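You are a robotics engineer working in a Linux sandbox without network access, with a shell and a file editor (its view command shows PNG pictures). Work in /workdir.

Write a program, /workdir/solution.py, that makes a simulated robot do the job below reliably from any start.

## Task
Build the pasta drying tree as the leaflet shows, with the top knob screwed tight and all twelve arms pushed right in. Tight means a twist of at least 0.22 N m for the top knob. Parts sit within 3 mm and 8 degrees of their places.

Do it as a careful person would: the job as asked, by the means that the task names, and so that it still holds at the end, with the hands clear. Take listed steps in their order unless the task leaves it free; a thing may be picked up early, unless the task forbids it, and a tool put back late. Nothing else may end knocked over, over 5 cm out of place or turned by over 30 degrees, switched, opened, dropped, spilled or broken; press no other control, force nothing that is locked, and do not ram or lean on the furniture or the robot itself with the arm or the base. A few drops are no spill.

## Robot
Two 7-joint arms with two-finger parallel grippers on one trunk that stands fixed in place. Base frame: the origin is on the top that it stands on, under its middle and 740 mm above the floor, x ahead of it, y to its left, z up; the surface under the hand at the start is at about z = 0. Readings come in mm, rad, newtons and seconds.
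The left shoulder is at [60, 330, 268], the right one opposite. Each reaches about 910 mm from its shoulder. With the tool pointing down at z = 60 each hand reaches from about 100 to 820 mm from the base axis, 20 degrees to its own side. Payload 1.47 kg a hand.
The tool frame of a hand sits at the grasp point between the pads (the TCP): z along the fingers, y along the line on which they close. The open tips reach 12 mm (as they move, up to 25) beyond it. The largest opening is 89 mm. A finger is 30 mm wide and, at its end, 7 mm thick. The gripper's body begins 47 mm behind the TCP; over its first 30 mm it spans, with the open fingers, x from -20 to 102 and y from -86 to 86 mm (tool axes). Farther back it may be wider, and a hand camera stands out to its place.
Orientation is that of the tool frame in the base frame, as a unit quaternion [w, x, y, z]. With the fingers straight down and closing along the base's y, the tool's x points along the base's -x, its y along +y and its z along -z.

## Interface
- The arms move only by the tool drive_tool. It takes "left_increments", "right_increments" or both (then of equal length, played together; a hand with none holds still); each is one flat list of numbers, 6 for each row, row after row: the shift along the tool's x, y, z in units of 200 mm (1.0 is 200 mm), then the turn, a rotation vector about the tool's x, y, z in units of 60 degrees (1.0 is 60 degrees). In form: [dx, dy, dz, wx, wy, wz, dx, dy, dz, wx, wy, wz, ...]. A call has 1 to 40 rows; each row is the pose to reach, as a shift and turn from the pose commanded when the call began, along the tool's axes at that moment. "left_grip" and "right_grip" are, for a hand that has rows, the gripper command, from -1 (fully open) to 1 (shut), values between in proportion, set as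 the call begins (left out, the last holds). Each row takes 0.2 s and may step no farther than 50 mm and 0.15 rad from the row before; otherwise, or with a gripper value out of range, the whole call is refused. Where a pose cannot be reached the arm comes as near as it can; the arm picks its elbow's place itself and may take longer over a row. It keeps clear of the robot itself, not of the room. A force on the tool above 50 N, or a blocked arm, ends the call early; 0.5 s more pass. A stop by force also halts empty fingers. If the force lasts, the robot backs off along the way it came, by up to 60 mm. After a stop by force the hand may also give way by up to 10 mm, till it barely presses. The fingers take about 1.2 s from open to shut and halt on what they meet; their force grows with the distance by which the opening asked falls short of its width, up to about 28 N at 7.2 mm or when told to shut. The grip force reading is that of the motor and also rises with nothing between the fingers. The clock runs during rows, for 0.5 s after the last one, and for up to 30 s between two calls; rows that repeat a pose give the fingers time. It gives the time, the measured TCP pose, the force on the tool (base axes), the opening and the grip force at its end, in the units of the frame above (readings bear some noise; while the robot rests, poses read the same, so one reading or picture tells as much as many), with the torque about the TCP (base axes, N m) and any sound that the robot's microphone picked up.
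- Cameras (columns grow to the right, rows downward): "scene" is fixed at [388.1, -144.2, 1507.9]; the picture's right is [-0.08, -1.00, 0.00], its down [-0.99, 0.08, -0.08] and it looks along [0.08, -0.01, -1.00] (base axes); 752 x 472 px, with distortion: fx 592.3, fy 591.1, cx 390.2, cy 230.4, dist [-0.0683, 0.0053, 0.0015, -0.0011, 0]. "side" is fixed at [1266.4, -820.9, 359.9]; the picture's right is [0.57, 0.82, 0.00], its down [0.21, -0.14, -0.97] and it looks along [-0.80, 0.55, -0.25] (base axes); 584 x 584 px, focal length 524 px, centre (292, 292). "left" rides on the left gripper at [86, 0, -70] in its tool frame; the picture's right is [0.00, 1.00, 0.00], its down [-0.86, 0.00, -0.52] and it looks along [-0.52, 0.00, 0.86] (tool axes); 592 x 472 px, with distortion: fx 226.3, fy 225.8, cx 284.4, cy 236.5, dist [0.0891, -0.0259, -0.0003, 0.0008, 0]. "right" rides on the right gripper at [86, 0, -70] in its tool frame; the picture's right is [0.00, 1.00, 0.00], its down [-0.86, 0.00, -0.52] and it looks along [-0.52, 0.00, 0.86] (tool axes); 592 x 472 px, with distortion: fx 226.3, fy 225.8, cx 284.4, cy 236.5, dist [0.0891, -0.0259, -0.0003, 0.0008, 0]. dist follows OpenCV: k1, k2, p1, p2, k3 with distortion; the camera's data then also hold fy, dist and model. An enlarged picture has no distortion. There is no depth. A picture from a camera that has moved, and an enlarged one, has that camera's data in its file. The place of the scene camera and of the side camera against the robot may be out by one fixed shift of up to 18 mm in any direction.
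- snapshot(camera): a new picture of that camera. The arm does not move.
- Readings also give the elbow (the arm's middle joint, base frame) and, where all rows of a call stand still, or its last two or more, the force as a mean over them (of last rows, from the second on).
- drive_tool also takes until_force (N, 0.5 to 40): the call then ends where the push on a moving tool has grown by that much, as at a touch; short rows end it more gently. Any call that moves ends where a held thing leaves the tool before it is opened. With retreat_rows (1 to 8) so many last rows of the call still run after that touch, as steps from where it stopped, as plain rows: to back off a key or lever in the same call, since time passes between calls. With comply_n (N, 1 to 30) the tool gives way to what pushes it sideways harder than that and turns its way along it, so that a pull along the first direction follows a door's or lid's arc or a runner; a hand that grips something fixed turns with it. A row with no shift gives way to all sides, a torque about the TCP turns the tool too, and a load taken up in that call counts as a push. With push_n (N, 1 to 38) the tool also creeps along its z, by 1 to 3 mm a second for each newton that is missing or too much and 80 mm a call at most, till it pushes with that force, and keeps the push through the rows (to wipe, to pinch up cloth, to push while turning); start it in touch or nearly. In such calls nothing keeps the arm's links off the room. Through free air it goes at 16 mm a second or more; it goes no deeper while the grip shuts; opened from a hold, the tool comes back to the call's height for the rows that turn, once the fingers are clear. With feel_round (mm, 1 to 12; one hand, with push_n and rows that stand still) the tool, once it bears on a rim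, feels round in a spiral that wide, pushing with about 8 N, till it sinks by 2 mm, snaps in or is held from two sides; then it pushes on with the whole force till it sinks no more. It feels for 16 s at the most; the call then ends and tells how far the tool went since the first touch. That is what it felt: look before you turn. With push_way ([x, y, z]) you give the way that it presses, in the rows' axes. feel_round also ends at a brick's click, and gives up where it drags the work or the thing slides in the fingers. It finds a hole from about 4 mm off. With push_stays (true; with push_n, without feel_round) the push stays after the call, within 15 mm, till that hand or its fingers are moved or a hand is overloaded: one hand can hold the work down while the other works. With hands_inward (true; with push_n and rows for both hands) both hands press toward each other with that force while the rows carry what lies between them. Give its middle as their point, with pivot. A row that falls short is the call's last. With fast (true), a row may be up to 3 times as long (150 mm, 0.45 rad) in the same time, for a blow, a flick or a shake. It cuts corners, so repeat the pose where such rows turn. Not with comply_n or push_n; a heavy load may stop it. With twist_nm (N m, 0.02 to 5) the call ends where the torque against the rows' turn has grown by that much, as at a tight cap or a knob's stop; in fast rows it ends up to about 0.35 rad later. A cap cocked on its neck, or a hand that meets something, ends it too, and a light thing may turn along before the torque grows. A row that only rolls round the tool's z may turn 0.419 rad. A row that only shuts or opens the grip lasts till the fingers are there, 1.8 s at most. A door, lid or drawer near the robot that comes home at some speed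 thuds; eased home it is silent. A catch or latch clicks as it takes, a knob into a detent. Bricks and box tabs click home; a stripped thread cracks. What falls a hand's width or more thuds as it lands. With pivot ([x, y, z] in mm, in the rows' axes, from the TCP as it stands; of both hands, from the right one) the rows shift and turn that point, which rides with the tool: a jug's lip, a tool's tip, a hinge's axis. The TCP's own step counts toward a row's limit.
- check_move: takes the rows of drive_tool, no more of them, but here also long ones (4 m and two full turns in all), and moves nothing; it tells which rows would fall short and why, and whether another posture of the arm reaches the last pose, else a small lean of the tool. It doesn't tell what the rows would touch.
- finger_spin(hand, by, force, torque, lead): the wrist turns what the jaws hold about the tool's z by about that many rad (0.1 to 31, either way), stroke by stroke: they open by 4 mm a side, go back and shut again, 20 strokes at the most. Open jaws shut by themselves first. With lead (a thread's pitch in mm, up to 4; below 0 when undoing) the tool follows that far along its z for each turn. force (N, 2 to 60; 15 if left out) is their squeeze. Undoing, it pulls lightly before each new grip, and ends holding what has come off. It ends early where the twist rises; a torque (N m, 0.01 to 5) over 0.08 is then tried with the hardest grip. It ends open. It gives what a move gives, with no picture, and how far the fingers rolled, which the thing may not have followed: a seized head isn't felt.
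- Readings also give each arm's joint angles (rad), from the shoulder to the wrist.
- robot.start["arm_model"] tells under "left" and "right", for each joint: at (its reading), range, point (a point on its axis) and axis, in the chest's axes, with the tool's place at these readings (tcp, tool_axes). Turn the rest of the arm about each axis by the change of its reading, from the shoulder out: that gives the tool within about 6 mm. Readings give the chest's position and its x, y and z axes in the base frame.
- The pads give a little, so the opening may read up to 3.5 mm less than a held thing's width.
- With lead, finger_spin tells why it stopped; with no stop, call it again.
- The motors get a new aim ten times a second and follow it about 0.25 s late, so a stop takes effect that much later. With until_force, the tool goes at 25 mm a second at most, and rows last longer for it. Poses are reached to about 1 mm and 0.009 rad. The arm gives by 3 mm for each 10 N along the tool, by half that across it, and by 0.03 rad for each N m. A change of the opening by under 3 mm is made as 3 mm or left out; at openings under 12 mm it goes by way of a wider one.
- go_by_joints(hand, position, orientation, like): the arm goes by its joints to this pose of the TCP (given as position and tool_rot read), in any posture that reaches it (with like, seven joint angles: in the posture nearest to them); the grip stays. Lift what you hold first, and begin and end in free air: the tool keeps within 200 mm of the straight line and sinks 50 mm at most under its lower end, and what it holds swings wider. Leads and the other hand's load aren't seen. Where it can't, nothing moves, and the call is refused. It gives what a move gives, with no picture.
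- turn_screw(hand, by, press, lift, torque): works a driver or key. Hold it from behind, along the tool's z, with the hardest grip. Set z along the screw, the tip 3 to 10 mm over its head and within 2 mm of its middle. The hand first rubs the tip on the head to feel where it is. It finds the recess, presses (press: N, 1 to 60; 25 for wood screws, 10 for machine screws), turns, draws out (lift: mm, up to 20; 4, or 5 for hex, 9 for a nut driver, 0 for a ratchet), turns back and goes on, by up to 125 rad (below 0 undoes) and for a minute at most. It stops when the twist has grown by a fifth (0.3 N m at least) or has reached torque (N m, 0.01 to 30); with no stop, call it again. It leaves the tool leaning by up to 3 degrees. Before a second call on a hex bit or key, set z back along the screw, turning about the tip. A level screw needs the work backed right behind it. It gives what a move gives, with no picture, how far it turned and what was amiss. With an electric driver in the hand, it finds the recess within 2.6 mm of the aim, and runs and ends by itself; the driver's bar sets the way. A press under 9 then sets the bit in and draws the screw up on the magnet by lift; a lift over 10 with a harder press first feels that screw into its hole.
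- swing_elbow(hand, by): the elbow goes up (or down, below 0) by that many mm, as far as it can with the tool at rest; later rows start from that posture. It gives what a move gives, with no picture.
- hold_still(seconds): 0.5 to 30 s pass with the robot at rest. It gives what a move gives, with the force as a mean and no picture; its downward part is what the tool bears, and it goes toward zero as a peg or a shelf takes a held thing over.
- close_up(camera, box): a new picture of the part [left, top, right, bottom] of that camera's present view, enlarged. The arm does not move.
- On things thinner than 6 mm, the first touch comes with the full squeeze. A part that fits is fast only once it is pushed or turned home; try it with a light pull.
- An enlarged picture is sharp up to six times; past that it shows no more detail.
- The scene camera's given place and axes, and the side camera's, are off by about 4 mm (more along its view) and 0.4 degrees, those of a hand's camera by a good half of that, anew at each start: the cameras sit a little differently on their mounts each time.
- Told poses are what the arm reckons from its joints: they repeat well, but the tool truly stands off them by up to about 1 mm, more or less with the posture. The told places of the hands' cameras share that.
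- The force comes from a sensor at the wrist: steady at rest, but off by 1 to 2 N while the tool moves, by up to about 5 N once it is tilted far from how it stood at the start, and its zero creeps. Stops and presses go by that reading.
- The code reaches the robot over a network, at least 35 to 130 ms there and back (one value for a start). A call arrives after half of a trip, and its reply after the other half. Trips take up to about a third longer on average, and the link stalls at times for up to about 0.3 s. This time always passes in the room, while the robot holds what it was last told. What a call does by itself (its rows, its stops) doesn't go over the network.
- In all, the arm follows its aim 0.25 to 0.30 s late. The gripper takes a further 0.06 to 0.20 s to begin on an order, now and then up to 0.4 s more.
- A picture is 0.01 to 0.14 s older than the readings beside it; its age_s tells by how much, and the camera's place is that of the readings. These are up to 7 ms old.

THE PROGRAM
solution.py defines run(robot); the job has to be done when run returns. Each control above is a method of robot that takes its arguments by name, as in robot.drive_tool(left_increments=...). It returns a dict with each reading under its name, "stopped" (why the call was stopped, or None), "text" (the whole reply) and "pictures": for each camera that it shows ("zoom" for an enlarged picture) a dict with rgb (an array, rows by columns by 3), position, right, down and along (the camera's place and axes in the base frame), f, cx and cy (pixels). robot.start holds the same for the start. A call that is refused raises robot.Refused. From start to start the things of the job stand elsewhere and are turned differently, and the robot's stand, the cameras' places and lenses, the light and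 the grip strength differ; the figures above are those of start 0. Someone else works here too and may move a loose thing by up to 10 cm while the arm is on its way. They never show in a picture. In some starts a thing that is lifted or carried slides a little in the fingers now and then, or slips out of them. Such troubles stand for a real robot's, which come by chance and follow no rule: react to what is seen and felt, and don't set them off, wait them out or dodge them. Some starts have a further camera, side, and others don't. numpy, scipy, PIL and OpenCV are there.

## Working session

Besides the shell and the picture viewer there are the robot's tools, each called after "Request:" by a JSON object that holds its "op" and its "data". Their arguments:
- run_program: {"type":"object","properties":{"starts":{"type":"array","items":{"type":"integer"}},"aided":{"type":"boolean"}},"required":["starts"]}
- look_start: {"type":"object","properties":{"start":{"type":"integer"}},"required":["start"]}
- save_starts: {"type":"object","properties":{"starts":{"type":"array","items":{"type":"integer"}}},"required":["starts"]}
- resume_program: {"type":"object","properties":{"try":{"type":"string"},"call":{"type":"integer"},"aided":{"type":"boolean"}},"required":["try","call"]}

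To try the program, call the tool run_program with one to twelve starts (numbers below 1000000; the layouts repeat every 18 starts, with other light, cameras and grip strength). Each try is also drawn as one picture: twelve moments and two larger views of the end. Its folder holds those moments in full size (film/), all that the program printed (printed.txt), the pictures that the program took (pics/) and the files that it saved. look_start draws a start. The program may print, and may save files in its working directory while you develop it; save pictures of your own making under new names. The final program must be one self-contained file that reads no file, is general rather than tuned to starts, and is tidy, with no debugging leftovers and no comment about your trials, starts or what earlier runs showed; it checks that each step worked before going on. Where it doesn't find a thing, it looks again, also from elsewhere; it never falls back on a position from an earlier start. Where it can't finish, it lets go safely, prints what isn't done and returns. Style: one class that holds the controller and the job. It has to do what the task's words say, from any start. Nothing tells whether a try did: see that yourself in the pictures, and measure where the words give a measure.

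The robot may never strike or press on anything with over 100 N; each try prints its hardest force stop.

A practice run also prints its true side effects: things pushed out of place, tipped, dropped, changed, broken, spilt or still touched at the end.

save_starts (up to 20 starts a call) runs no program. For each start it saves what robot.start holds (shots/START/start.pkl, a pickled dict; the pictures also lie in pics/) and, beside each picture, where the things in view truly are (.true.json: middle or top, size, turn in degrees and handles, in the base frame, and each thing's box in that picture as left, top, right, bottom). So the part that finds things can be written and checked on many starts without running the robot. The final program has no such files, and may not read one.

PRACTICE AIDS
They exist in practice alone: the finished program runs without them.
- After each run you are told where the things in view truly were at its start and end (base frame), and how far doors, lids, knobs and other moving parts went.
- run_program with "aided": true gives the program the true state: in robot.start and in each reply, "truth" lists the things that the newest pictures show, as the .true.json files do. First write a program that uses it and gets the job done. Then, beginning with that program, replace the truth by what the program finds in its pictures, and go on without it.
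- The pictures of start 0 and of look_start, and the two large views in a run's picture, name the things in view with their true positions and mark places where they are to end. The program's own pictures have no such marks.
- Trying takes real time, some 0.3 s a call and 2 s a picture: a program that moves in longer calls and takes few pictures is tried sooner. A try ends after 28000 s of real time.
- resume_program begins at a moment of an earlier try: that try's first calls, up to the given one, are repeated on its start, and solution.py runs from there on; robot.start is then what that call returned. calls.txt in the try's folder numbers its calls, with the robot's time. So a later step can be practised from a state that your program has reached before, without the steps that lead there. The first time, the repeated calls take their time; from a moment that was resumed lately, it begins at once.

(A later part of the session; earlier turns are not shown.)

```bash
cd /workdir; cat src/g_arms.py
```

```text
    # ----- the arms

    def racked(self, T):
        """Tells whether an arm lies in a rack, rather than on the table or the foot."""
        return middle('arm', T)[2] > 19 and abs(T[2, 2]) < 2.5 * DEG and self.crowding(middle('arm', T)) < 20

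    def choose_arm(self, hand):
        """The taker, the arm, the grip and its awkwardness for the next arm that a hand is to get, or None.

        Each hand uses the arms on its own side, and first those that the tree will overhang."""
        share = sum(hole not in self.arms or hole + 6 not in self.arms for hole in range(6))
        least, choice = np.inf, None
        for rank, part in enumerate(sorted((part for part in self.loose if part[0] == 'arm'), key=partial(farness, hand))):
            stray = not self.racked(part[1])
            urgency = self.crowding(middle(*part[:2])) * (3 if stray and self.slots and part[2] > .6 else 1)
            urgency += 10 * stray  #D
            for taker, awkward in product(HANDS, (False, True)):
                toil = (rank / 4 + 25 * (rank >= share) + 20 * max(0, .8 - part[2]) - urgency + 8 * (taker != hand)
                        + 99 * bool(self.held[taker]) + (12 if self.slots else 40) * (awkward or taker != hand)
                        + 120 * awkward * (self.detours[-2:] == [taker] * 2))
                if toil < least:
                    cost, grip = self.best_grip(taker, part, awkward)
                    if cost + toil < least:
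                        least, choice = cost + toil, (taker, part, grip, awkward)
        self.log('choose_arm', hand, least, (choice[0], middle(*choice[1][:2]), choice[3]) if choice else [(middle(*p[:2]).round(), p[2]) for p in self.loose])  #D
        return choice

    def fetch_arm(self, hand):
        """Takes an arm out of a rack. One that lies elsewhere or out of this hand's reach is first brought to a rack."""
        for _ in range(7):
            choice = self.choose_arm(hand)
            if choice is None:
                self.forget(*(part for part in self.loose if part[0] == 'arm'))
                self.suspect(self.tree[:3, 3], 500)
                break
            taker, guess, grip, awkward = choice
            if self.held[taker]:
                self.put_away(taker, hand)
                continue
            part = self.hover(taker, guess, grip)
            if self.racked(part[1]) == self.racked(guess[1]):
                self.take(taker, part, awkward)
                if awkward or taker != hand:
                    self.put_away(taker, hand)
                if self.racked(part[1]):
                    self.slots.append(level(middle(*part[:2]) * (1, 1, 0) + 22 * UP, part[1][:3, 2] * (1, 1, 0)) @ shift(z=-75))
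                if self.held[hand]:
                    return
        raise RuntimeError(f'the {hand} hand did not get an arm')

    def plan_pair(self, tree, hole, samples=90):
        """The cost and the postures for both hands to fill a pair of holes."""
        things = envelope(tree, 2 - hole % 2)
        stages = [shift(*place) @ ARM_GRIP for place in ((0, 70, 45), (35, 35, 45), (-35, 35, 45), (0, 0, HOME), (0, 28, 105))]
        stages.append(shift(z=HOME) @ END_PUSH)
        found = []
        for hand, end in pair(hole).items():
            poses = [tree @ hole_frame(end) @ T for T in stages]
            cost, ways = self.distinct(hand, *self.postures(hand, poses, things, samples=samples, width=24), 14, .02)
            if not len(cost):
                return np.inf, None
            centres, radii = (part[..., 4:len(ARM_BALLS) + 6, :] for part in np.split(
                np.array([[self.as_capsules(hand, q)[:, 3:] for q in way] for way in ways]), [3], axis=3))
            found.append((cost, ways, centres, radii[0, 0, :, 0]))
        (cost_l, ways_l, centres_l, radii_l), (cost_r, ways_r, centres_r, radii_r) = found
        apart = np.linalg.norm(centres_l[:, None, :, :, None] - centres_r[None, :, :, None], axis=-1)
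        gap = (apart - radii_l[:, None] - radii_r).min((2, 3, 4))
        cost = np.where(gap > 25, np.maximum(cost_l[:, None], cost_r) + (np.maximum(0, 60 - gap) / 18) ** 2, np.inf)
        i, j = np.unravel_index(np.argmin(cost), cost.shape)
        return cost[i, j], {'left': ways_l[i], 'right': ways_r[j]}

    def facing_costs(self, site):
        """The cost of filling a pair of holes at a site, for each of the facings; it counts their neighbours in."""
        costs = np.minimum([self.plan_pair(shift(*site) @ turn(z=facing), 0, 45)[0] for facing in FACINGS], 30)
        return .8 * costs + .2 * ndimage.maximum_filter1d(costs, 3, mode='constant', cval=30)

    def open_holes(self):
        """The holes of the pairs that are not done: those of the lower hub as long as it has any."""
        holes = [hole for hole in range(12) if not all(self.arms.get(end) for end in pair(hole).values())]
        return [hole for hole in holes if hole % 2] or holes

    def choose_pair(self):
        """The right hand's hole of the pair to be filled next. Turns the tree if no pair is handy."""
        def ease(hole, angle=0.):
            return np.interp(wrap(bearing(self.tree[:3, 0]) + angle + hole * 30 * DEG), FACINGS, self.ease, 30, 30)

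        if self.ease is None or self.setbacks > 1:
            self.ease = self.facing_costs(self.tree[:3, 3])
            self.log('ease', self.ease.round(1))  #D
        holes = self.open_holes()
        holes = [hole for hole in holes if any(end in self.arms for end in pair(hole).values())] or holes
        for _ in range(2):
            if min(map(ease, holes)) > self.ease.min() + 1:
                for hand in (hand for hand in HANDS if self.held[hand]):
                    self.put_away(hand, hand)
                self.turn_tree(min(np.arange(-90, 91, 5) * DEG, key=lambda angle: min(ease(hole, angle) for hole in holes) + abs(angle) / 3))
        best = min(holes, key=ease)
        self.log('pair', best, round(np.degrees(wrap(bearing(self.tree[:3, 0]) + best * 30 * DEG))), ease(best))  #D
        for hand, end in pair(best).items():
            if self.held[hand] and end in self.arms:
                self.put_away(hand, hand)
        return best

    def locate_hub(self, hand, picture, hole):
        """The tree's frame as a picture of a hole's hub shows it, and how sure that is."""
        hub, holes = shift(z=hole_frame(hole)[2, 3]), range(hole % 2, 12, 2)
        shapes = [(self.stack(hub[2, 3] - 20, [h for h in holes if h not in self.arms]), inv(hub))]
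        shapes += [(SHAPES['arm'], inv(hub) @ hole_frame(h) @ shift(z=HOME)) for h in self.arms if self.arms[h]]
        frame, share = self.locate(hand, picture, shapes, self.tree @ hub, [4, 4, .5, .01, .01, .07])
        return frame @ inv(hub), share

    def locate_hole(self, hand, picture, tree, hole):
        """The frame of a hole, from its hub alone: the arms, which have some play, only hide parts of it."""
        hub = shift(z=hole_frame(hole)[2, 3])
        rods = np.array([capsule('arm', tree @ hole_frame(h) @ shift(z=HOME + 12)) for h in self.arms]).reshape(-1, 7)
        shape = self.stack(hub[2, 3] - 20, [h for h in range(hole % 2, 12, 2) if h not in self.arms])
        picture = dict(picture, blockers=np.vstack([picture['blockers'], beads(rods + [0, 0, 0, 0, 0, 0, 2])]))
        frame = self.locate(hand, picture, [(shape, inv(hub))], tree @ hub, [1.5, 1.5, .5, .01, .01, .05])[0]
        return frame @ inv(hub) @ hole_frame(hole)

    def around_hole(self, hole, out):
        """Points that frame a hub and the line out of one of its holes."""
        return put(self.tree @ hole_frame(hole), [(x, y, z) for x in (-36, 36) for y in (-16, 16) for z in (-25, out)])

    def face_pair(self, hole):
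        """Brings the hands to two opposite holes, with the empty ones open."""
        cost, ways = self.plan_pair(self.tree, hole)
        self.log('face', hole, cost)  #D
        if cost == np.inf or not any(self.enter(hand, ways[hand]) and self.travel(OTHER[hand], ways[OTHER[hand]][0])
                                     for hand in HANDS):
            raise RuntimeError('the hands found no way to the tree')
        empty = [hand for hand in HANDS if not self.held[hand]]
        if empty:
            self.grip(empty, 38)

    def aim_pair(self, hole):
        """The frames of two opposite holes, as each hand's camera shows them. An empty hand takes hold of the arm there."""
        def viewpoint(hand, end):
            """A held arm is seen best beside the trunk, on the side away from the wand."""
            aside = np.copysign(35, -hole_frame(end)[0, 0])
            return self.tree @ hole_frame(end) @ (shift(aside, 35, 45) if self.held[hand] else shift(0, 45, 30)) @ ARM_GRIP

        for _ in range(3):
            self.go({hand: viewpoint(hand, end) for hand, end in pair(hole).items()}, 15)
            pictures = {hand: self.check_hold(hand, self.around_hole(end, 60)) if self.held[hand]
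                        else self.picture(hand, self.around_hole(end, 190)) for hand, end in pair(hole).items()}
            sights = {hand: self.locate_hub(hand, pictures[hand], end) for hand, end in pair(hole).items()}
            if self.settle(sights):
                break
        frames = {hand: self.locate_hole(hand, pictures[hand], sights[hand][0], end) if self.held[hand]
                  else sights[hand][0] @ hole_frame(end) for hand, end in pair(hole).items()}
        self.go({hand: frames[hand] @ (shift(z=45) @ inv(self.held[hand][1]) if self.held[hand] else shift(0, 25, HOME) @ ARM_GRIP)
                 for hand in HANDS}, 15)
        for hand, end in pair(hole).items():
            if not self.held[hand]:
                self.steady_arm(hand, end, frames[hand])
        return frames

    def steady_arm(self, hand, hole, frame):
        """Takes hold of the arm that sticks in a hole, and lifts it level."""
        self.go({hand: frame @ shift(0, 0 if self.arms[hole] else -6, HOME) @ ARM_GRIP}, 5, until_force=5)
        self.tare([hand])
        self.grip([hand], 0, 1)
        if abs(self.opening(hand) - GRIPS['arm'][0]) > 4:
            self.grip([hand], 38)
            self.rise(HANDS, 75, 15)
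            self.miss_arm(hole)
        self.move({hand: frame @ shift(z=HOME) @ ARM_GRIP}, 3)

    def miss_arm(self, hole):
        """Notes that an arm has fallen from a hole, and ends the step."""
        del self.arms[hole]
        self.suspect(put(self.tree @ hole_frame(hole), 90 * UP), 200)
        raise RuntimeError('an arm is missing from its hole')

    def settle(self, sights):
        """Takes the mean of the tree's frames that the cameras tell, if they agree, else the surer one; tells which."""
        (worse, _), (better, _) = sorted(sights.values(), key=lambda sight: sight[1])
        apart = offset(inv(better) @ worse)
        agree = np.linalg.norm(apart[:3]) < 5 and abs(apart[5]) < 4 * DEG
        self.tree = better @ nudge(agree * apart / 2)
        self.tree[2, 3] = 0
        return agree

    def turn_tree(self, angle):
        """Turns the tree where it stands, by its upper hub, with the fingers over two empty holes."""
        def look():
            self.tree = self.locate_hub(hand, self.picture(hand, put(self.tree, rim(100, False, 8)[0] + 260 * UP)), 0)[0]
            self.tree[2, 3] = 0

        slack, (width, wide, height) = np.copysign(WIND_UP, angle), GRIPS['walnut']
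        stages = [shift(z=80)] + [turn(z=a) for a in np.linspace(0, angle + slack, 4)]
        grips = [downward(put(SEATS['walnut'], height * UP), (hole + 3) * 30 * DEG) for hole in range(0, 12, 2)
                 if not any(end in self.arms for end in pair(hole).values())]
        options = dict(things=self.standing()[:0], width=wide)
        cost, hand, grip = min(((self.effort(hand, [self.tree @ T @ grip for T in stages], **options), hand, grip)
                                for hand in HANDS for grip in grips), key=lambda option: option[0], default=(np.inf,) * 3)
        self.log('turn', np.degrees(angle), hand, cost)  #D
        if cost == np.inf:
            return
        sweep = [np.r_[put(self.tree, [240 * UP, 255 * UP]).ravel(), 170]]
        self.reach(hand, [self.tree @ T @ grip for T in stages], self.over_tree() + sweep, **options)
        self.move({hand: self.tree @ stages[0] @ grip}, width=wide, rest=2)
        look()
        self.move({hand: self.tree @ shift(z=50) @ grip})
        if self.lower(hand, self.tree @ grip, 5):
            self.grip([hand], 0, 1)
        start, gripped = self.tool(hand), abs(self.opening(hand) - width) < 3.5
        if gripped:
            self.screw(hand, -angle - slack, rest=2)
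            self.log('  torque', self.now[hand + '_torque'], self.force(hand))  #D
            self.screw(hand, slack, rest=1)
            self.log('  torque', self.now[hand + '_torque'], self.force(hand))  #D
            self.tree = self.tree @ turn(z=offset(self.tool(hand) @ inv(start))[5])
        self.grip([hand], wide, 1)
        self.rise([hand], 80, 15)
        look()
        if not gripped:
            raise RuntimeError(f'the {hand} hand did not get hold of the hub')

    def start_pair(self, hole):
        """Sticks the held arms into two opposite holes and presses them as far as the fingers' friction allows.

        The hub floats between the two hands, so only the sum of their distances from it tells whether a tip went in."""
        frames = self.aim_pair(hole)
        holds = {hand: inv(self.tool(hand)) @ frames[hand] @ shift(z=HOME) for hand in HANDS}
        loose = [hand for hand in HANDS if self.held[hand]]
        apart, taps, entries = RIM + (RIM if len(loose) == 2 else HOME), list(TAPS), 0
        while loose and taps:
            across, up = taps.pop(0)
            holds.update({hand: self.held[hand][1] @ turn(x=-up / 200) @ shift(-across, -up) for hand in loose})
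            self.go({hand: frames[hand] @ shift(z=RIM + 4 if hand in loose else min(apart - RIM, 24)) @ inv(holds[hand])
                     for hand in HANDS}, 6)
            self.tare(loose)
            felt = dict(frames)
            reached = self.press(felt, holds, 10, apart - 5)[0].sum()
            self.log('tap', across, up, loose, apart, reached)  #D
            if reached > apart - 3.2 and taps:
                apart = max(apart, reached)
                self.press(felt, holds, 0)
                continue
            reached = self.press(felt, holds, 5, 2 * HOME - 4)[0].sum()
            pressed = self.press(felt, holds, 18, reached - 8)[0].sum()
            both_in = bool(reached < RIM + HOME - 3.5)
            entries += both_in
            pulls = self.press(felt, holds, -3)[1] if entries < 3 else (-3, -3)
            caught = [hand for hand, pull in zip(HANDS, pulls) if hand in loose and pull < -1.2]
            for hand in caught:
                self.held[hand], self.arms[pair(hole)[hand]], frames[hand] = None, False, felt[hand]
                loose.remove(hand)
            self.log('entered', loose, reached, pressed, pulls)  #D
            apart = 2 * RIM if len(loose) == 2 else pressed + .8 + (RIM - HOME) * both_in
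            taps = [(across, up)] * both_in + taps
            if not caught and pressed < reached - 4:  # an arm slides in the fingers
                break
        if loose:
            self.move({hand: frames[hand] @ shift(z=48 if hand in loose else min(apart - RIM, 24)) @ inv(holds[hand])
                       for hand in HANDS}, 6)
        else:
            self.press(frames, holds, 30, 2 * HOME - 2)
            self.press(frames, holds, 0)
        if len(loose) < 2:
            self.grip([hand for hand in HANDS if hand not in loose], 38, 1)
        if loose:
            self.rise(HANDS, 75, 15)
            self.passing.update(dict.fromkeys(loose, self.setbacks % 2 == 1))
            raise RuntimeError('an arm did not go into its hole')

    def inspect_pair(self, hole):
        """Measures two opposite arms from two places each. Returns the holes' frames and the arms' poses."""
        def placed(x):
            return frames[hand] @ shift(z=26) @ turn(x=x[1] + .02, y=x[2]) @ shift(z=x[0] - 11)

        pictures, sights, frames, poses = {hand: [] for hand in HANDS}, {}, {}, {}
        for up, out in ((28, 28), (28, 105)):
            self.go({hand: self.tree @ hole_frame(end) @ shift(0, up, out) @ ARM_GRIP for hand, end in pair(hole).items()}, 20)
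            for hand, end in pair(hole).items():
                pictures[hand].append(self.picture(hand, self.around_hole(end, 185)))
        for hand, end in pair(hole).items():
            sights[hand] = self.locate_hub(hand, pictures[hand][0], end)
            frames[hand] = sights[hand][0] @ hole_frame(end)
            x, share = fit(lambda x: [(shape, T, picture) for picture in pictures[hand] for shape, T in (
                (SHAPES['arm'], placed(x)), (self.stack(200), sights[hand][0]))], [5, .045, .03])
            poses[hand] = placed(np.r_[np.clip(x[0], -2, 10), x[1:]])
            self.log('inspect', hand, offset(inv(frames[hand]) @ poses[hand])[2:5] * (1, 57.3, 57.3), share)  #D
            for picture in pictures[hand]:  #D
                self.draw(picture, [(SHAPES['arm'], poses[hand])])  #D
            if share[::2].mean() < .45:
                self.rise(HANDS, 45)
                self.miss_arm(end)
        self.settle(sights)
        return frames, poses

    def push_pair(self, frames, poses):
        """Pushes two opposite arms by their outer ends, lifting them level first; tells whether they feel right in."""
        holds = dict.fromkeys(HANDS, inv(END_PUSH))
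        self.go({hand: poses[hand] @ shift(0, 4, 28) @ END_PUSH for hand in HANDS}, 15, width=0)
        self.go({hand: poses[hand] @ shift(z=4) @ END_PUSH for hand in HANDS}, 8)
        self.tare(HANDS)
        self.press(poses, holds, 4, -12)
        self.move({hand: frames[hand] @ shift(z=(inv(frames[hand]) @ self.tool(hand) @ holds[hand])[2, 3]) @ END_PUSH
                   for hand in HANDS}, 3)
        for force in (37, 45):
            radii, pushes = self.press(frames, holds, force, 2 * HOME - 8)
            self.log('pressed', radii, radii.sum(), pushes)  #D
            if radii.sum() < 2 * HOME - 2:
                break
        self.press(frames, holds, 0)
        self.move({hand: frames[hand] @ shift(0, 5, 40) @ END_PUSH for hand in HANDS}, 10, 0)
        self.move({hand: frames[hand] @ shift(0, 40, 95) @ ARM_GRIP for hand in HANDS}, 15, 0, width=38)
        return pushes.min() > 33 and abs(radii.sum() - 2 * HOME + 3.5) < 2.3

    def fit_pair(self):
        """Fills two opposite holes at once, so that the two pushes cancel and the tree stays standing."""
        if not self.search(['arm'], 1) and self.lacking('arm', 1) > 10 - len(self.arms):
            self.search(['arm'], 8)
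        hole = self.choose_pair()
        for hand, end in list(pair(hole).items()) * 2:
            if end not in self.arms and not self.held[hand]:
                self.fetch_arm(hand)
        if not all(self.held[hand] or end in self.arms for hand, end in pair(hole).items()):
            raise RuntimeError('the hands did not get an arm each')
        self.face_pair(hole)
        if any(self.held.values()):
            self.start_pair(hole)
        for pushes in range(3):
            frames, poses = self.inspect_pair(hole)
            home = pushes and all((inv(frames[hand]) @ poses[hand])[2, 3] < HOME + 1.4 for hand in HANDS)
            home = home or (pushes < 2 and self.push_pair(frames, poses))
            if home:
                break
        self.rise(HANDS, 45)
        if not home:
            raise RuntimeError('two arms are not right in')
        self.arms.update(dict.fromkeys(pair(hole).values(), True))
```

```bash
cd /workdir; diff -rq src src_034; cat tmp/ed.py; cat dev/mock.py
```

```text
def sub(f,a,b):
    f='/workdir/src/'+f.replace('.py','')+'.py'; s=open(f).read(); assert s.count(a)==1,(f,s.count(a),a); open(f,'w').write(s.replace(a,b))
def method(f,name,new):
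    """replaces a def (method or function) by new text"""
    import re
    f='/workdir/src/'+f.replace('.py','')+'.py'; s=open(f).read()
    m=re.search(r'^( *)def '+name+r'\(',s,re.M); assert m,name
    e=re.compile(r'\n\n+(?='+(' {0,%d}'%len(m[1]))+r'\S)').search(s,m.end())
    end=e.start()+1 if e else len(s)
    new=new.strip('\n')
    if new: s=s[:m.start()]+new+'\n'+s[end:]
    else: s=s[:m.start()-1]+s[end:]
    open(f,'w').write(s)
"""mock.py ck... : plays the job kinematically from a checkpoint, to test the planning"""
import sys,io,contextlib,traceback; sys.path.insert(0,'/workdir/dev')
from dv import *
from types import SimpleNamespace as NS
def play(ck,verbose):
    b0,G=builder(ck); g=G.fit.__globals__; Base=G.TreeBuilder; lines=[]; bad=[]
    g['fit']=lambda scene,sigma,search=True:(np.zeros(len(sigma)),np.ones(len(scene(np.zeros(len(sigma))))))
    g['looks_like']=lambda *a:True; g['in_sight']=lambda p,x:np.linalg.norm((x-p['eye'][:3,3])[...,:2],axis=-1)<400
    g['plain_cells']=lambda p,t:b.bare>=0
    g['find_parts']=lambda p,names,c,r:[(n,T,.9+.9*(n=='arm' and T[2,3]>19)) for n,T in b.true if n in names and np.linalg.norm(G.middle(n,T)[:2]-c[:2])<330]
    class M(Base):
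        n=0
        def log(s,*a): lines.append(' '.join(map(str,(s.n,)+tuple(round(float(v),1) if isinstance(v,(float,np.floating)) else v for v in a))))
        def draw(s,*a): pass
        def checkpoint(s,w):
            s.log('==',w)
            if s.setbacks==2: pickle.dump({k:v for k,v in s.__dict__.items() if k not in('robot','room')},open(f'/workdir/tmp/mockck{ck.split("start")[1].split("/")[0]}.pkl','wb'))
            if s.setbacks==3 and __import__('os').environ.get('QUICK'): raise KeyboardInterrupt
        def setq(s,h,q):
            T=G.tool_pose(h,q); x,y,z,w=G.Rotation.from_matrix(T[:3,:3]).as_quat()
            s.now.update({h+'_joint angles':q,h+'_position':T[:3,3],h+'_tool_rot':[w,x,y,z],h+'_force':[0,0,0],h+'_torque':[0,0,0]})
        def call(s,name,**a):
            s.n+=1; assert name=='go_by_joints'; s.setq(a['hand'],np.array(a['like'])); return dict(stopped=None)
        def drive(s,rows,width=None,**o):
            s.n+=1; f=sys._getframe(1); ok=True
            while f.f_code.co_name in('move','go','rise','grip','lower','screw','tare','press','bear_down','<genexpr>'): f=f.f_back
            who=f.f_code.co_name
            for h,P in rows.items():
                if width is not None: s.now[h+'_opening']=min(width,89) if width else G.GRIPS[f.f_locals['name']][0] if who=='take' else dict(turn_tree=58,screw_knob=35.5,aim_pair=12,steady_arm=12).get(who,0)
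                for T in P:
                    Q,there=G.follow(h,s.joints(h)[None],T)
                    if not there[0] or G.joint_room(Q).min()<0: bad.append(f'{s.n} {who} {h} unreachable'); ok=False; break
                    s.setq(h,Q[0])
            for h in rows:
                gap=s.clearance(h,[s.joints(h)],s.standing()[6:],s.as_capsules(G.OTHER[h],s.joints(G.OTHER[h])),0,True)[0]
                if __import__('os').environ.get('GAPS'): s.log('   gap',who,h,gap,s.joints(h))
                if gap<-12:
                    c,r=s.balls(h,s.joints(h)); c=c[0]; k=len(G.ARM_BALLS)
                    parts=dict(other=G.capsule_gaps(c,s.as_capsules(G.OTHER[h],s.joints(G.OTHER[h])))-r,mast=G.capsule_gaps(c,G.MAST)-r,room=np.r_[[99]*5,(G.ndimage.map_coordinates(s.room,((c-G.MAP_CORNER)/10).T,order=1,mode='nearest')-r)[5:]])
                    if len(s.standing()[6:]): parts['tree']=(G.capsule_gaps(c,s.standing()[6:])-r)[:k]
                    w=min(parts,key=lambda n:parts[n][4:].min()); m=f'{who} {h} gap {parts[w][4:].min():.0f} {w} ball {4+parts[w][4:].argmin()}'; s.log('BAD',m)
                    if parts[w][4:].min()<-3 and s.n>getattr(s,'last',0)+12: bad.append(f'{s.n} {m}'); s.last=s.n
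            return ok
        def picture(s,h,points=None): return dict(eye=s.tool(h)@G.CAMERA,blockers=np.zeros((0,4)))
        def chart(s,h,end): s.move({h:end})
        def measure(s,h,part):
            s.forget(part); n=part[0]
            near=[T for m,T in s.true if m==n and np.linalg.norm((G.middle(n,T)-G.middle(*part[:2]))[:2])<25] or [part[1]]*(n=='foot')
            if not near: s.suspect(G.middle(*part[:2]),130); raise RuntimeError('not where it was')
            s.note(n,near[0],2.); return s.loose[-1]
        def take(s,h,part,aw):
            s.true=[t for t in s.true if t[1] is not part[1]]; Base.take(s,h,part,aw)
        def put_away(s,*a):
            Base.put_away(s,*a); s.true.append(s.loose[-1][:2]); s.moved+=1
        def face_pair(s,hole):
            Base.face_pair(s,hole); import os
            if os.environ.get('DROP') and len(s.arms) in (2,6,10) and len(s.arms) not in s.drops:
                s.drops.append(len(s.arms)); rng=s.random; h=G.HANDS[int(rng.random()<.5)]
                while True:
                    u=G.heading(rng.uniform(0,6.3)); c=s.tool(h)[:3,3]*(1,1,0)+np.r_[rng.normal(0,60,2),6]; T=G.level(c-75*u,u)
                    if G.capsule_gaps(s.tree[None,:3,3],G.capsule('arm',T)[None])[0]>85: break
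                s.true.append(('arm',T)); s.now[h+'_opening']=0; s.log('DROP',c,np.linalg.norm(c-s.tree[:3,3])); s.still_holds(h)
        def turn_tree(s,a): s.turns+=1; Base.turn_tree(s,a)
        def press(s,frames,holds,force,floor=0):
            if len(frames)==2 and force>0: s.move({h:frames[h]@G.shift(z=0 if force==4 else 11.5)@G.inv(holds[h]) for h in frames})
            return np.full(len(frames),11.5),np.full(len(frames),force)
        def start_thread(s,h): s.screw(h,s.free_roll(h,1)); s.log("rolls",s.free_roll(h,-1)); return True
        def screw_knob(s): s.tight=True; s.let_go(s.holder('knob'),up=60)
    b=M.__new__(M); b.__dict__.update({k:v for k,v in b0.__dict__.items() if k not in('log','draw')}); b.now=dict(b.now)
    b.drops=[]; b.blocked=[]; b.robot=NS(Refused=KeyError); b.dead_ends=[]; b.passing={}; b.moved=b.turns=0; b.setbacks=0
    s=int(ck.split('start')[1].split('/')[0]); b.true=true_parts(g,s)
    for n,T,c in b.loose:
        if not any(m==n and np.linalg.norm((G.middle(n,T)-G.middle(n,S))[:2])<25 for m,S in b.true) and (n=='knob' or (n=='arm' and c>.8 and sum(m==n for m,_ in b.true)<12)): b.true.append((n,T))
    for n,T in b.true:
        if n=="arm" and not any(m==n and np.linalg.norm((G.middle(n,T)-G.middle(n,S))[:2])<15 for m,S,c in b.loose) and sum(m==n for m,S,c in b.loose)<12: b.loose.append((n,T,.9))
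    for i,(n,T) in enumerate(b.true):
        if i>=16 and n=='arm':
            m=G.middle(n,T); nb=any(k=='arm' and S is not T and 28<np.linalg.norm((G.middle(k,S)-m)[:2])<44 and abs(S[:3,2]@T[:3,0])<.06 for k,S in b.true)
            b.true[i]=(n,G.shift(z=(22 if nb else 6)-T[2,3])@T)
    def conv(n,T,c):
        if n!='arm': return n,T,c
        near=[S for m,S in b.true if m==n and np.linalg.norm((G.middle(n,T)-G.middle(n,S))[:2])<20]
        return (n,near[0],1.8) if near and near[0][2,3]>19 and c<2 else (n,T,c)
    b.loose=[conv(*p) for p in b.loose]; b.ready=False
    for i,(n,T) in enumerate(b.true):
        if n in('post','wand'):
            S=[S for m,S,c in b.loose if m==n]
            if S and S[0][:3,2]@T[:3,2]<0: b.true[i]=(n,T@G.shift(z=G.length(n))@G.turn(y=np.pi))
    g['print']=lambda *a: (lines.append(' '.join(a)),bad.append(' '.join(a)))
    t=time.process_time()
    try: b.build()
    except BaseException: bad.append(traceback.format_exc()[-900:])
    open(f'/workdir/tmp/mock{s}.txt','w').write('\n'.join(lines)+'\n')
    print(s,'layout',s%18,'site',None if b.tree is None else b.tree[:2,3].round(),'calls',b.n,'moved',b.moved,'turns',b.turns,'noroute',sum('no route' in l for l in lines),'cpu',round(time.process_time()-t),'|','; '.join(bad[:8] if len(bad)<9 else bad[:7]+bad[-1:]),flush=True)
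if __name__=='__main__':
    for ck in sys.argv[1:]: play(ck,0)
```

```bash
cd /workdir; cat runs/034_start129/printed.txt | head -30; grep -n "take \|choose_arm\|SLID\|tap \|entered\|put_away\|Could\|steer\|pressed" runs/034_start129/log.txt | cut -c1-200 | head -150
```

```text
Could not bring far parts nearer: the right hand did not get hold of the arm
Could not bring far parts nearer: the right hand did not get hold of the arm
Could not push in 12 arms: the arm is not in the right hand as it should be
Could not push in 12 arms: the hands found no way to the tree
Could not push in 12 arms: an arm did not go into its hole
The tree is built.
24:50 71 take right arm [  5.74  -0.46 -13.85] 24.0
25:Could not bring far parts nearer: the right hand did not get hold of the arm
31:58 81 take right arm [ 4.21 -0.1  -8.25] 24.0
32:Could not bring far parts nearer: the right hand did not get hold of the arm
37:67 94 take right arm [ 2.26 -1.02 -2.42] 12.0
38:69 97 put_away right right arm [200. 170.   6.]
46:83 122 take right post [ 0.16 -0.54 -0.52] 28.0
57:108 158 take right wand [-0.09  0.05 -0.21] 10.0
68:130 190 take right cherry [ 0.09 -0.39 -0.49] 58.0
69:137 198   hold right cherry 0.9 0.9 [ 0.39  0.08 -0.78  0.21 -0.18  0.22] tip [ 0.28 -0.05 -0.78] SLID
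77:151 224 take left spacer [ 0.33 -0.22 -0.01] 31.2
78:153 226 put_away left right spacer [160. -10.  10.]
79:156 231   hold left spacer 0.93 0.91 [ 0.3   0.07 -0.38 -0.08 -0.17 -0.  ] tip [ 0.21  0.11 -0.41] SLID
83:172 257 take right spacer [ 0.02 -0.65 -0.02] 32.0
84:180 267   hold right spacer 0.97 0.99 [ 0.13  0.06 -1.28  0.11 -0.05 -0.  ] tip [ 0.1   0.01 -1.28] SLID
93:195 295 take right walnut [0.09 0.1  0.06] 58.0
94:202 303   hold right walnut 0.96 0.96 [ 0.27  0.04  0.13  0.   -0.38 -1.98] tip [0.07 0.05 0.13] SLID
103:217 329 take right knob [-0.22  0.12  0.14] 35.6
142:351 562 choose_arm left -7.01 ('left', array([200., 170.,   6.]), False)
145:363 580 take left arm [ 1.99  0.23 -3.48] 11.6
146:365 582 choose_arm right 0.51 ('right', array([ 637.59, -375.08,   22.  ]), False)
149:375 599 take right arm [ 2.05  0.04 -3.52] 12.0
152:Could not push in 12 arms: the arm is not in the right hand as it should be
159:403 638 choose_arm right -38.44 ('right', array([ 451.29, -447.97,    6.  ]), False)
162:414 655 take right arm [ 2.25  0.29 -3.33] 12.0
164:Could not push in 12 arms: the hands found no way to the tree
179:436 689 tap 0 0 ['left', 'right'] 58.0 52.77
214:467 720 entered ['left', 'right'] 43.91 36.13 [-0.16 -0.22]
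215:Could not push in 12 arms: an arm did not go into its hole
221:476 731   hold right arm 0.63 0.86 [-1.66  0.31 -4.77 -0.16 -3.38 -0.  ] tip [-5.95  0.52 -0.5 ] SLID
231:483 740 tap 0 0 ['left', 'right'] 58.0 52.88
265:513 771 entered ['left', 'right'] 26.22 24.91 [-0.33 -0.17]
271:519 777 tap 0 0 ['left', 'right'] 58.0 50.55
304:548 806 entered ['left', 'right'] 24.38 22.76 [-0.24 -0.05]
310:554 812 tap 0 0 ['left', 'right'] 58.0 49.82
325:566 825 entered [] 22.76 21.61 (-3, -3)
353:596 855 pressed [12.5   9.86] 22.37 [37.03 38.16]
369:620 888 choose_arm left 2.31 ('left', array([407.68, 123.44,  22.  ]), False)
372:628 902 take left arm [ 1.41 -0.39 -2.88] 12.0
373:630 904 choose_arm right 0.66 ('right', array([274.87,  -0.42,  22.  ]), False)
375:638 917 take right arm [-0.02  0.52 -1.16] 12.0
388:656 939 tap 0 0 ['left', 'right'] 58.0 52.83
402:666 949 entered [] 47.53 46.23 [-4.36 -3.1 ]
443:709 994 pressed [12.94 10.77] 23.71 [36.77 37.05]
458:733 1031 choose_arm left 2.59 ('left', array([381.49,  98.56,  22.  ]), False)
461:741 1043 take left arm [ 1.21  0.21 -2.08] 12.0
462:743 1045 choose_arm right 4.63 ('right', array([ 758.78, -295.51,   22.  ]), False)
464:753 1062 take right arm [ 1.47  0.46 -1.13] 12.0
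467:767 1083   hold right arm 0.46 0.93 [ 1.07  0.01  3.36  0.28 -3.07 -0.  ] tip [-2.34 -0.3   7.52] SLID
477:774 1092 tap 0 0 ['left', 'right'] 58.0 48.67
489:782 1100 entered [] 47.46 46.95 [-4.57 -3.36]
529:824 1142 pressed [10.2  12.17] 22.37 [38.29 37.94]
544:848 1176 choose_arm left 2.37 ('left', array([354.17,  73.25,  22.  ]), False)
546:856 1192 take left arm [ 0.76 -0.5  -0.95] 12.0
547:858 1194 choose_arm right 3.8 ('right', array([ 727.75, -315.74,   22.  ]), False)
549:868 1210 take right arm [ 0.97 -0.16 -1.14] 11.6
552:888 1238   hold right arm 0.81 0.87 [ 1.09  0.07  1.12  0.09 -1.5  -0.  ] tip [-0.55 -0.03  3.19] SLID
562:895 1247 tap 0 0 ['left', 'right'] 58.0 49.36
575:904 1256 entered [] 46.26 43.73 [-3.43 -2.99]
617:948 1301 pressed [12.49  9.4 ] 21.89 [37.18 36.62]
631:970 1335 choose_arm left 2.8 ('left', array([327.68,  48.85,  22.  ]), False)
634:978 1349 take left arm [ 1.1  -0.07 -2.49] 11.6
635:980 1351 choose_arm right 7.73 ('right', array([ 697.9 , -335.64,   22.  ]), False)
637:991 1369 take right arm [ 1.6  -0.28 -1.3 ] 11.6
649:1009 1394 tap 0 0 ['left', 'right'] 58.0 52.97
665:1021 1407 entered [] 46.57 36.74 [-4.87 -4.59]
704:1062 1450 pressed [11.05 11.17] 22.23 [39.2  38.72]
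718:1085 1483 choose_arm left 3.15 ('left', array([301.25,  24.06,  22.  ]), False)
721:1094 1497 take left arm [ 0.39 -0.21 -2.78] 11.6
722:1096 1499 choose_arm right 7.94 ('right', array([ 667.64, -355.  ,   22.  ]), False)
724:1107 1517 take right arm [ 0.72 -0.5  -1.21] 11.6
727:1124 1545   hold left arm 0.53 0.96 [-1.07 -0.08  1.31 -0.16 -3.59 -0.  ] tip [-5.19  0.1   6.21] SLID
737:1131 1553 tap 0 0 ['left', 'right'] 58.0 52.7
750:1140 1563 entered [] 44.87 45.02 [-4.68 -4.63]
790:1182 1606 pressed [11.71 10.72] 22.43 [36.8  37.35]
```

```bash
cd /workdir; sed -n 140,370p runs/034_start129/log.txt | cut -c1-220 | grep -v "^[0-9]* [0-9]*     " ; echo; sed -n 170,216p runs/034_start129/log.txt | cut -c1-220
```

```text
351 562   locate right [ 0.87 -0.25 -0.51] [ 0.26 -0.06  2.02] [0.93]
351 562 pair 11 -91 1.91
351 562 choose_arm left -7.01 ('left', array([200., 170.,   6.]), False)
359 573 measure arm [205.34 165.97   6.  ] [-139.79    0.  ] [0.05, 0.95] (0.96, 6.0, 0.9) True
361 577   ! drive_tool stopped in row 13 (left hand): the force on the tool changed by as much as was asked
363 580 take left arm [ 1.99  0.23 -3.48] 11.6
365 582 choose_arm right 0.51 ('right', array([ 637.59, -375.08,   22.  ]), False)
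371 591 measure arm [ 640.36 -375.08   20.97] [123.1    0.14] [0.87, 0.54, 0.99] (0.99, 21.0, 0.1) True
373 596   ! drive_tool stopped in row 13 (right hand): the force on the tool changed by as much as was asked
375 599 take right arm [ 2.05  0.04 -3.52] 12.0
377 601 face 11 2.06
387 617   ! go_by_joints heard: thud | stopped (right hand): the held thing left the tool
Could not push in 12 arms: the arm is not in the right hand as it should be
387 617 == push in 12 arms cpu 35 real 888 mem 352
387 617 glance [ 400. -370.    0.] right 0.77
397 628   found [('arm', 1.73), ('arm', 1.78), ('arm', 1.78), ('arm', 1.74), ('arm', 0.99)]
397 628   takes arm True None [('right', 1.5)]
403 638 measure arm [ 451.29 -447.97    6.  ] [46.64  0.  ] [0.13, 0.91] (0.93, 8.0, -0.7) True
403 638 pair 11 -91 1.91
403 638 choose_arm right -38.44 ('right', array([ 451.29, -447.97,    6.  ]), False)
410 648 measure arm [ 452.1  -447.63    6.  ] [46.83  0.  ] [0.42, 0.95] (0.96, 5.8, -0.9) True
412 653   ! drive_tool stopped in row 13 (right hand): the force on the tool changed by as much as was asked
414 655 take right arm [ 2.25  0.29 -3.33] 12.0
416 658 face 11 inf
Could not push in 12 arms: the hands found no way to the tree
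416 658 == push in 12 arms cpu 37 real 940 mem 352
416 658 ease [30.  30.  30.   9.1  8.6 30.  30.   9.4  3.2  3.7 12.5]
416 658 pair 1 -31 3.64
416 658 face 1 3.42
429 681   hold left arm 0.86 0.91 [ 0.85  0.07  0.32  0.42 -0.7  -0.  ] tip [-0.03 -0.45  1.23] 
430 681   hold right arm 0.83 0.87 [ 1.13 -0.04  0.38 -0.33 -0.89 -0.  ] tip [0.02 0.37 1.52] 
430 681   locate left [ 0.43  0.28 -0.43] [-0.15  0.45  0.6 ] [0.93 0.86]
430 681   locate right [-0.24 -1.03 -0.59] [0.06 0.18 0.52] [0.95 0.83]
430 681   locate left [ 0.12  0.03 -0.24] [-0.16  0.5   0.03] [0.93 0.86]
430 681   locate right [-0.11 -0.11 -0.33] [0.11 0.18 0.01] [0.95 0.83]
436 689 tap 0 0 ['left', 'right'] 58.0 52.77
467 720 entered ['left', 'right'] 43.91 36.13 [-0.16 -0.22]
Could not push in 12 arms: an arm did not go into its hole
469 724 == push in 12 arms cpu 41 real 1091 mem 352
469 724 ease [30.  30.  30.   8.2  7.6 30.  30.   8.7  2.1  2.3 11.4]
469 724 pair 1 -30 2.34
469 724 face 1 2.1
475 731   hold left arm 0.83 0.9 [-0.03  0.15 -1.05  0.04 -0.82  0.  ] tip [-1.07  0.11  0.01] 
476 731   hold right arm 0.63 0.86 [-1.66  0.31 -4.77 -0.16 -3.38 -0.  ] tip [-5.95  0.52 -0.5 ] SLID
476 731   locate left [-0.07  0.43 -0.51] [-0.32  0.46 -1.97] [0.96 0.83]
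476 731   locate right [-0.47 -0.7  -0.38] [ 0.19  0.   -1.87] [0.93 0.92]
476 731   locate left [ 0.17  0.06 -0.37] [-0.3   0.54  0.04] [0.95 0.83]
476 731   locate right [-0.08 -0.09 -0.23] [ 0.21  0.02 -0.04] [0.93 0.92]
483 740 tap 0 0 ['left', 'right'] 58.0 52.88
513 771 entered ['left', 'right'] 26.22 24.91 [-0.33 -0.17]
519 777 tap 0 0 ['left', 'right'] 58.0 50.55
548 806 entered ['left', 'right'] 24.38 22.76 [-0.24 -0.05]
554 812 tap 0 0 ['left', 'right'] 58.0 49.82
566 825 entered [] 22.76 21.61 (-3, -3)
576 832   locate left [ 0.33  1.04 -0.27] [0.39 0.12 0.  ] [0.9]
576 832 inspect left [15.5   2.91 -1.02] [0.76 0.95 0.83 0.3 ]
576 832   locate right [-0.38 -0.36 -0.3 ] [0.01 0.17 0.  ] [0.9]
576 832 inspect right [13.46  1.97 -0.66] [0.76 0.95 0.92 0.95]
596 855 pressed [12.5   9.86] 22.37 [37.03 38.16]
606 865 == push in 10 arms cpu 43 real 1427 mem 352
606 865 turn 50.0 right 2.59
612 874   locate right [-0.26  0.1  -0.83] [ 0.59 -0.22 -0.41] [0.87 0.7  0.52]
616 884   torque [0.03, -0.07, -0.38] [ 0.1 -0.3 -2.5]
617 885   torque [0.03, 0.05, 0.1] [-0.5 -0.5  2.3]
620 888   locate right [ 0.19 -0.78 -0.53] [ 0.51 -0.9  -2.06] [0.8  0.98 0.26]
620 888 pair 11 -44 2.14
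620 888 choose_arm left 2.31 ('left', array([407.68, 123.44,  22.  ]), False)
624 894 measure arm [405.89 121.16  22.  ] [132.91   0.  ] [0.88, 0.59] (0.88, 21.9, 0.1) True

430 681   hold right arm 0.83 0.87 [ 1.13 -0.04  0.38 -0.33 -0.89 -0.  ] tip [0.02 0.37 1.52] 
430 681   locate left [ 0.43  0.28 -0.43] [-0.15  0.45  0.6 ] [0.93 0.86]
430 681   locate right [-0.24 -1.03 -0.59] [0.06 0.18 0.52] [0.95 0.83]
430 681   locate left [ 0.12  0.03 -0.24] [-0.16  0.5   0.03] [0.93 0.86]
430 681   locate right [-0.11 -0.11 -0.33] [0.11 0.18 0.01] [0.95 0.83]
433 686     10 [-0.3  0.2 33.   0.5  1.1 32.8] [-0.1  0.1  0.1  0.3 -0.1 -0.2] [0. 0. 0. 0. 0. 0.]
434 687     10 [-0.1  0.1 30.7 -0.3 -0.4 30.8] [-0.1  0.1  0.1 -0.4  0.1 -0.1] [ 0.1  0.  -0.1  0.1  0.2  0. ]
435 688     10 [-0.2 -0.2 28.2 -0.1  0.2 28.3] [-0.1  0.1  0.1  0.   0.1  0.1] [ 0.  -0.1 -0.1 -0.   0.2  0.4]
436 689     10 [-0.3  0.2 25.9  0.   0.3 26.9] [ 0.1  0.1 -0.3  0.   0.1  0.1] [ 0.2 -0.1 -0.2 -0.2  0.9  1.3]
436 689 tap 0 0 ['left', 'right'] 58.0 52.77
436 689     5 [-0.3  0.2 25.9  0.   0.3 26.9] [ 0.1  0.1 -0.3  0.   0.1  0.1] [ 0.2 -0.1 -0.2 -0.2  0.9  1.3]
437 690     5 [ 0.5 -0.1 23.7  0.3  0.2 25.6] [-0.1 -0.3  0.1  0.   0.1  0.1] [-0.5  0.  -0.2 -0.1  0.4  0.6]
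438 691     5 [ 0.4 -0.2 22.   0.6  0.7 24.2] [ 0.1  0.2 -0.4  0.2 -0.5 -0.3] [-0.5  0.   0.7 -0.2  0.4  2.9]
439 692     5 [-0.  -0.6 20.4  0.3 -0.3 25.7] [-0.3  0.1  0.2 -0.1 -0.3 -0.3] [0.2 0.2 2.5 0.4 0.5 3.5]
440 693     5 [-0.   0.1 18.9 -0.3 -0.4 25.1] [ 0.  -0.2  0.  -0.3  0.   0.4] [ 0.3 -0.8  2.5  0.5  0.3  4.1]
441 694     5 [ 0.4 -0.2 18.3 -0.5 -0.6 25.7] [-0.  -0.2 -0.1 -0.4 -0.1  0.1] [-0.6  0.2  4.9 -0.1  1.1  5.8]
441 694     18 [ 0.4 -0.2 18.3 -0.5 -0.6 25.7] [-0.  -0.2 -0.1 -0.4 -0.1  0.1] [-0.6  0.2  4.9 -0.1  1.1  5.8]
442 695     18 [ 0.9 -1.5 17.9 -0.6  0.2 25.5] [-0.2  0.1 -0.1 -0.4  0.1 -0.1] [-0.6  0.   7.5  0.   0.1  8.6]
443 696     18 [ 0.7 -1.8 17.7  0.7  0.4 25.7] [-0.4  0.1 -0.1 -0.2 -0.3 -0. ] [-0.9 -0.3 10.4 -0.4  0.6 12. ]
444 697     18 [ 1.4 -1.7 17.5 -0.2  0.2 26.1] [-0.6 -0.3  0.1 -0.3  0.1  0.1] [-1.  -0.5 13.2  0.   0.8 15.1]
445 698     18 [ 1.5 -0.6 16.7 -0.2 -0.5 26.1] [-0.1 -0.2  0.2 -0.5 -0.1  0.2] [-1.1 -0.8 15.4 -0.   1.3 16.9]
446 699     18 [ 0.9 -0.1 14.9 -0.1  0.6 25.6] [-0.1 -0.3 -0.1 -0.1 -0.1  0.1] [-0.3 -0.1 15.7  0.2  1.4 17.2]
447 700     18 [ 0.9 -0.3 13.8  0.6  0.3 25.2] [-0.1 -0.1 -0.2 -0.1 -0.1  0.1] [-0.5  0.4 16.5  0.2  1.5 17.2]
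448 701     18 [ 0.8  0.3 13.4  0.4 -0.4 24.3] [-0.1 -0.1 -0.2 -0.1 -0.1  0.1] [-0.8  0.3 16.5  0.4  1.3 17.3]
449 702     18 [ 0.3  0.2 12.5 -0.6  0.4 24. ] [ 0.1  0.1  0.3  0.2  0.  -0.2] [-0.5  0.8 17.   0.6  1.3 17.2]
450 703     18 [-0.1  0.2 12.3  0.2 -0.  23.8] [ 0.  -0.   0.2  0.2  0.  -0.2] [-0.   0.7 17.2  0.2  1.3 17.3]
450 703     -3 [-0.1  0.2 12.3  0.2 -0.  23.8] [ 0.  -0.   0.2  0.2  0.  -0.2] [-0.   0.7 17.2  0.2  1.3 17.3]
451 704     -3 [-1.3  1.4 11.9  0.8  0.3 23.9] [ 0.4  0.1  0.   0.6  0.1 -0. ] [ 0.6  0.5 10.1  0.6  1.4 10.5]
452 705     -3 [-3.   2.7 11.7  0.2 -0.3 24.4] [0.8 0.4 0.1 0.5 0.3 0.1] [ 0.6 -0.1  3.5  0.8  1.1  3.9]
453 706     -3 [-2.7  1.6 13.7 -0.3 -0.4 26.4] [ 0.5  0.4 -0.1  0.7  0.4 -0.5] [-0.   0.6 -0.7  0.1  0.1 -0.1]
454 707     -3 [-0.7  0.5 15.9 -0.8  0.  28. ] [-0.1 -0.1  0.1  0.2  0.2 -0. ] [-0.2  0.4 -0.7 -0.1  0.3 -0.1]
455 708     -3 [ 0.2 -0.4 16.9  0.  -0.5 29. ] [-0.1 -0.1  0.1  0.3  0.2  0.1] [-0.1  0.3 -0.4 -0.1  0.3 -0.3]
456 709     -3 [-1.2 -0.6 18.   0.8 -0.3 31.6] [ 0.1  0.5 -0.3 -0.3 -0.3 -0.1] [-0.3  0.1 -0.4  0.2  0.1 -0.1]
457 710     -3 [ 0.4  0.9 19.  -0.1  0.6 32.3] [ 0.3 -0.1  0.3  0.2  0.1  0.1] [-0.2 -0.2 -0.5  0.1  0.4 -0.1]
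458 711     -3 [ 0.5  0.1 20.5 -0.5  0.3 34.5] [ 0.   0.  -0.3  0.2  0.2 -0. ] [-0.4  0.  -0.5  0.2  0.3 -0.2]
459 712     -3 [-0.4  0.2 21.8 -0.3 -0.4 35.3] [-0.1  0.   0.1 -0.3 -0.3 -0.1] [-0.3  0.7 -0.4  0.1  0.3 -0.1]
460 713     -3 [-0.  -0.7 23.2  0.8 -0.5 36.9] [-0.   0.   0.1 -0.3 -0.3 -0.1] [-0.2  0.9 -0.6  0.2  0.3  0.1]
461 714     -3 [-0.3 -0.2 25.1  0.2  0.2 39.5] [-0.2  0.   0.1  0.1  0.1  0.1] [-0.1 -0.3 -0.5  0.   0.2 -0.1]
462 715     -3 [ 0.2  0.2 26.3 -0.6  0.  40.3] [ 0.1 -0.  -0.3  0.2  0.2 -0. ] [-0.6 -0.3 -0.4 -0.2  0.4 -0.1]
463 716     -3 [-0.3  0.1 28.  -0.1  1.2 42.2] [ 0.2 -0.1 -0.   0.2  0.2 -0. ] [-0.3  0.1 -0.4 -0.3  0.4 -0.1]
464 717     -3 [-0.3  0.1 29.1  0.2 -0.7 44. ] [ 0.2  0.   0.  -0.5 -0.4  0.3] [-0.5 -0.2 -0.6  0.   0.3  0. ]
465 718     -3 [ 0.2  1.1 30.6 -0.1  0.3 45.2] [ 0.2  0.   0.   0.2  0.2 -0. ] [-0.4 -0.2 -0.5 -0.1  0.3 -0. ]
466 719     -3 [-0.  -0.9 31.5 -0.3 -0.4 46.6] [-0.4 -0.   0.3 -0.3  0.3 -0.2] [-0.1  0.1 -0.5 -0.1  0.4 -0.2]
467 720     -3 [ 0.4 -1.1 32.8  1.1 -0.  48.4] [-0.3  0.  -0.2  0.1 -0.4 -0. ] [-0.3 -0.1 -0.2 -0.   0.5 -0.2]
467 720 entered ['left', 'right'] 43.91 36.13 [-0.16 -0.22]
Could not push in 12 arms: an arm did not go into its hole
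469 724 == push in 12 arms cpu 41 real 1091 mem 352
```

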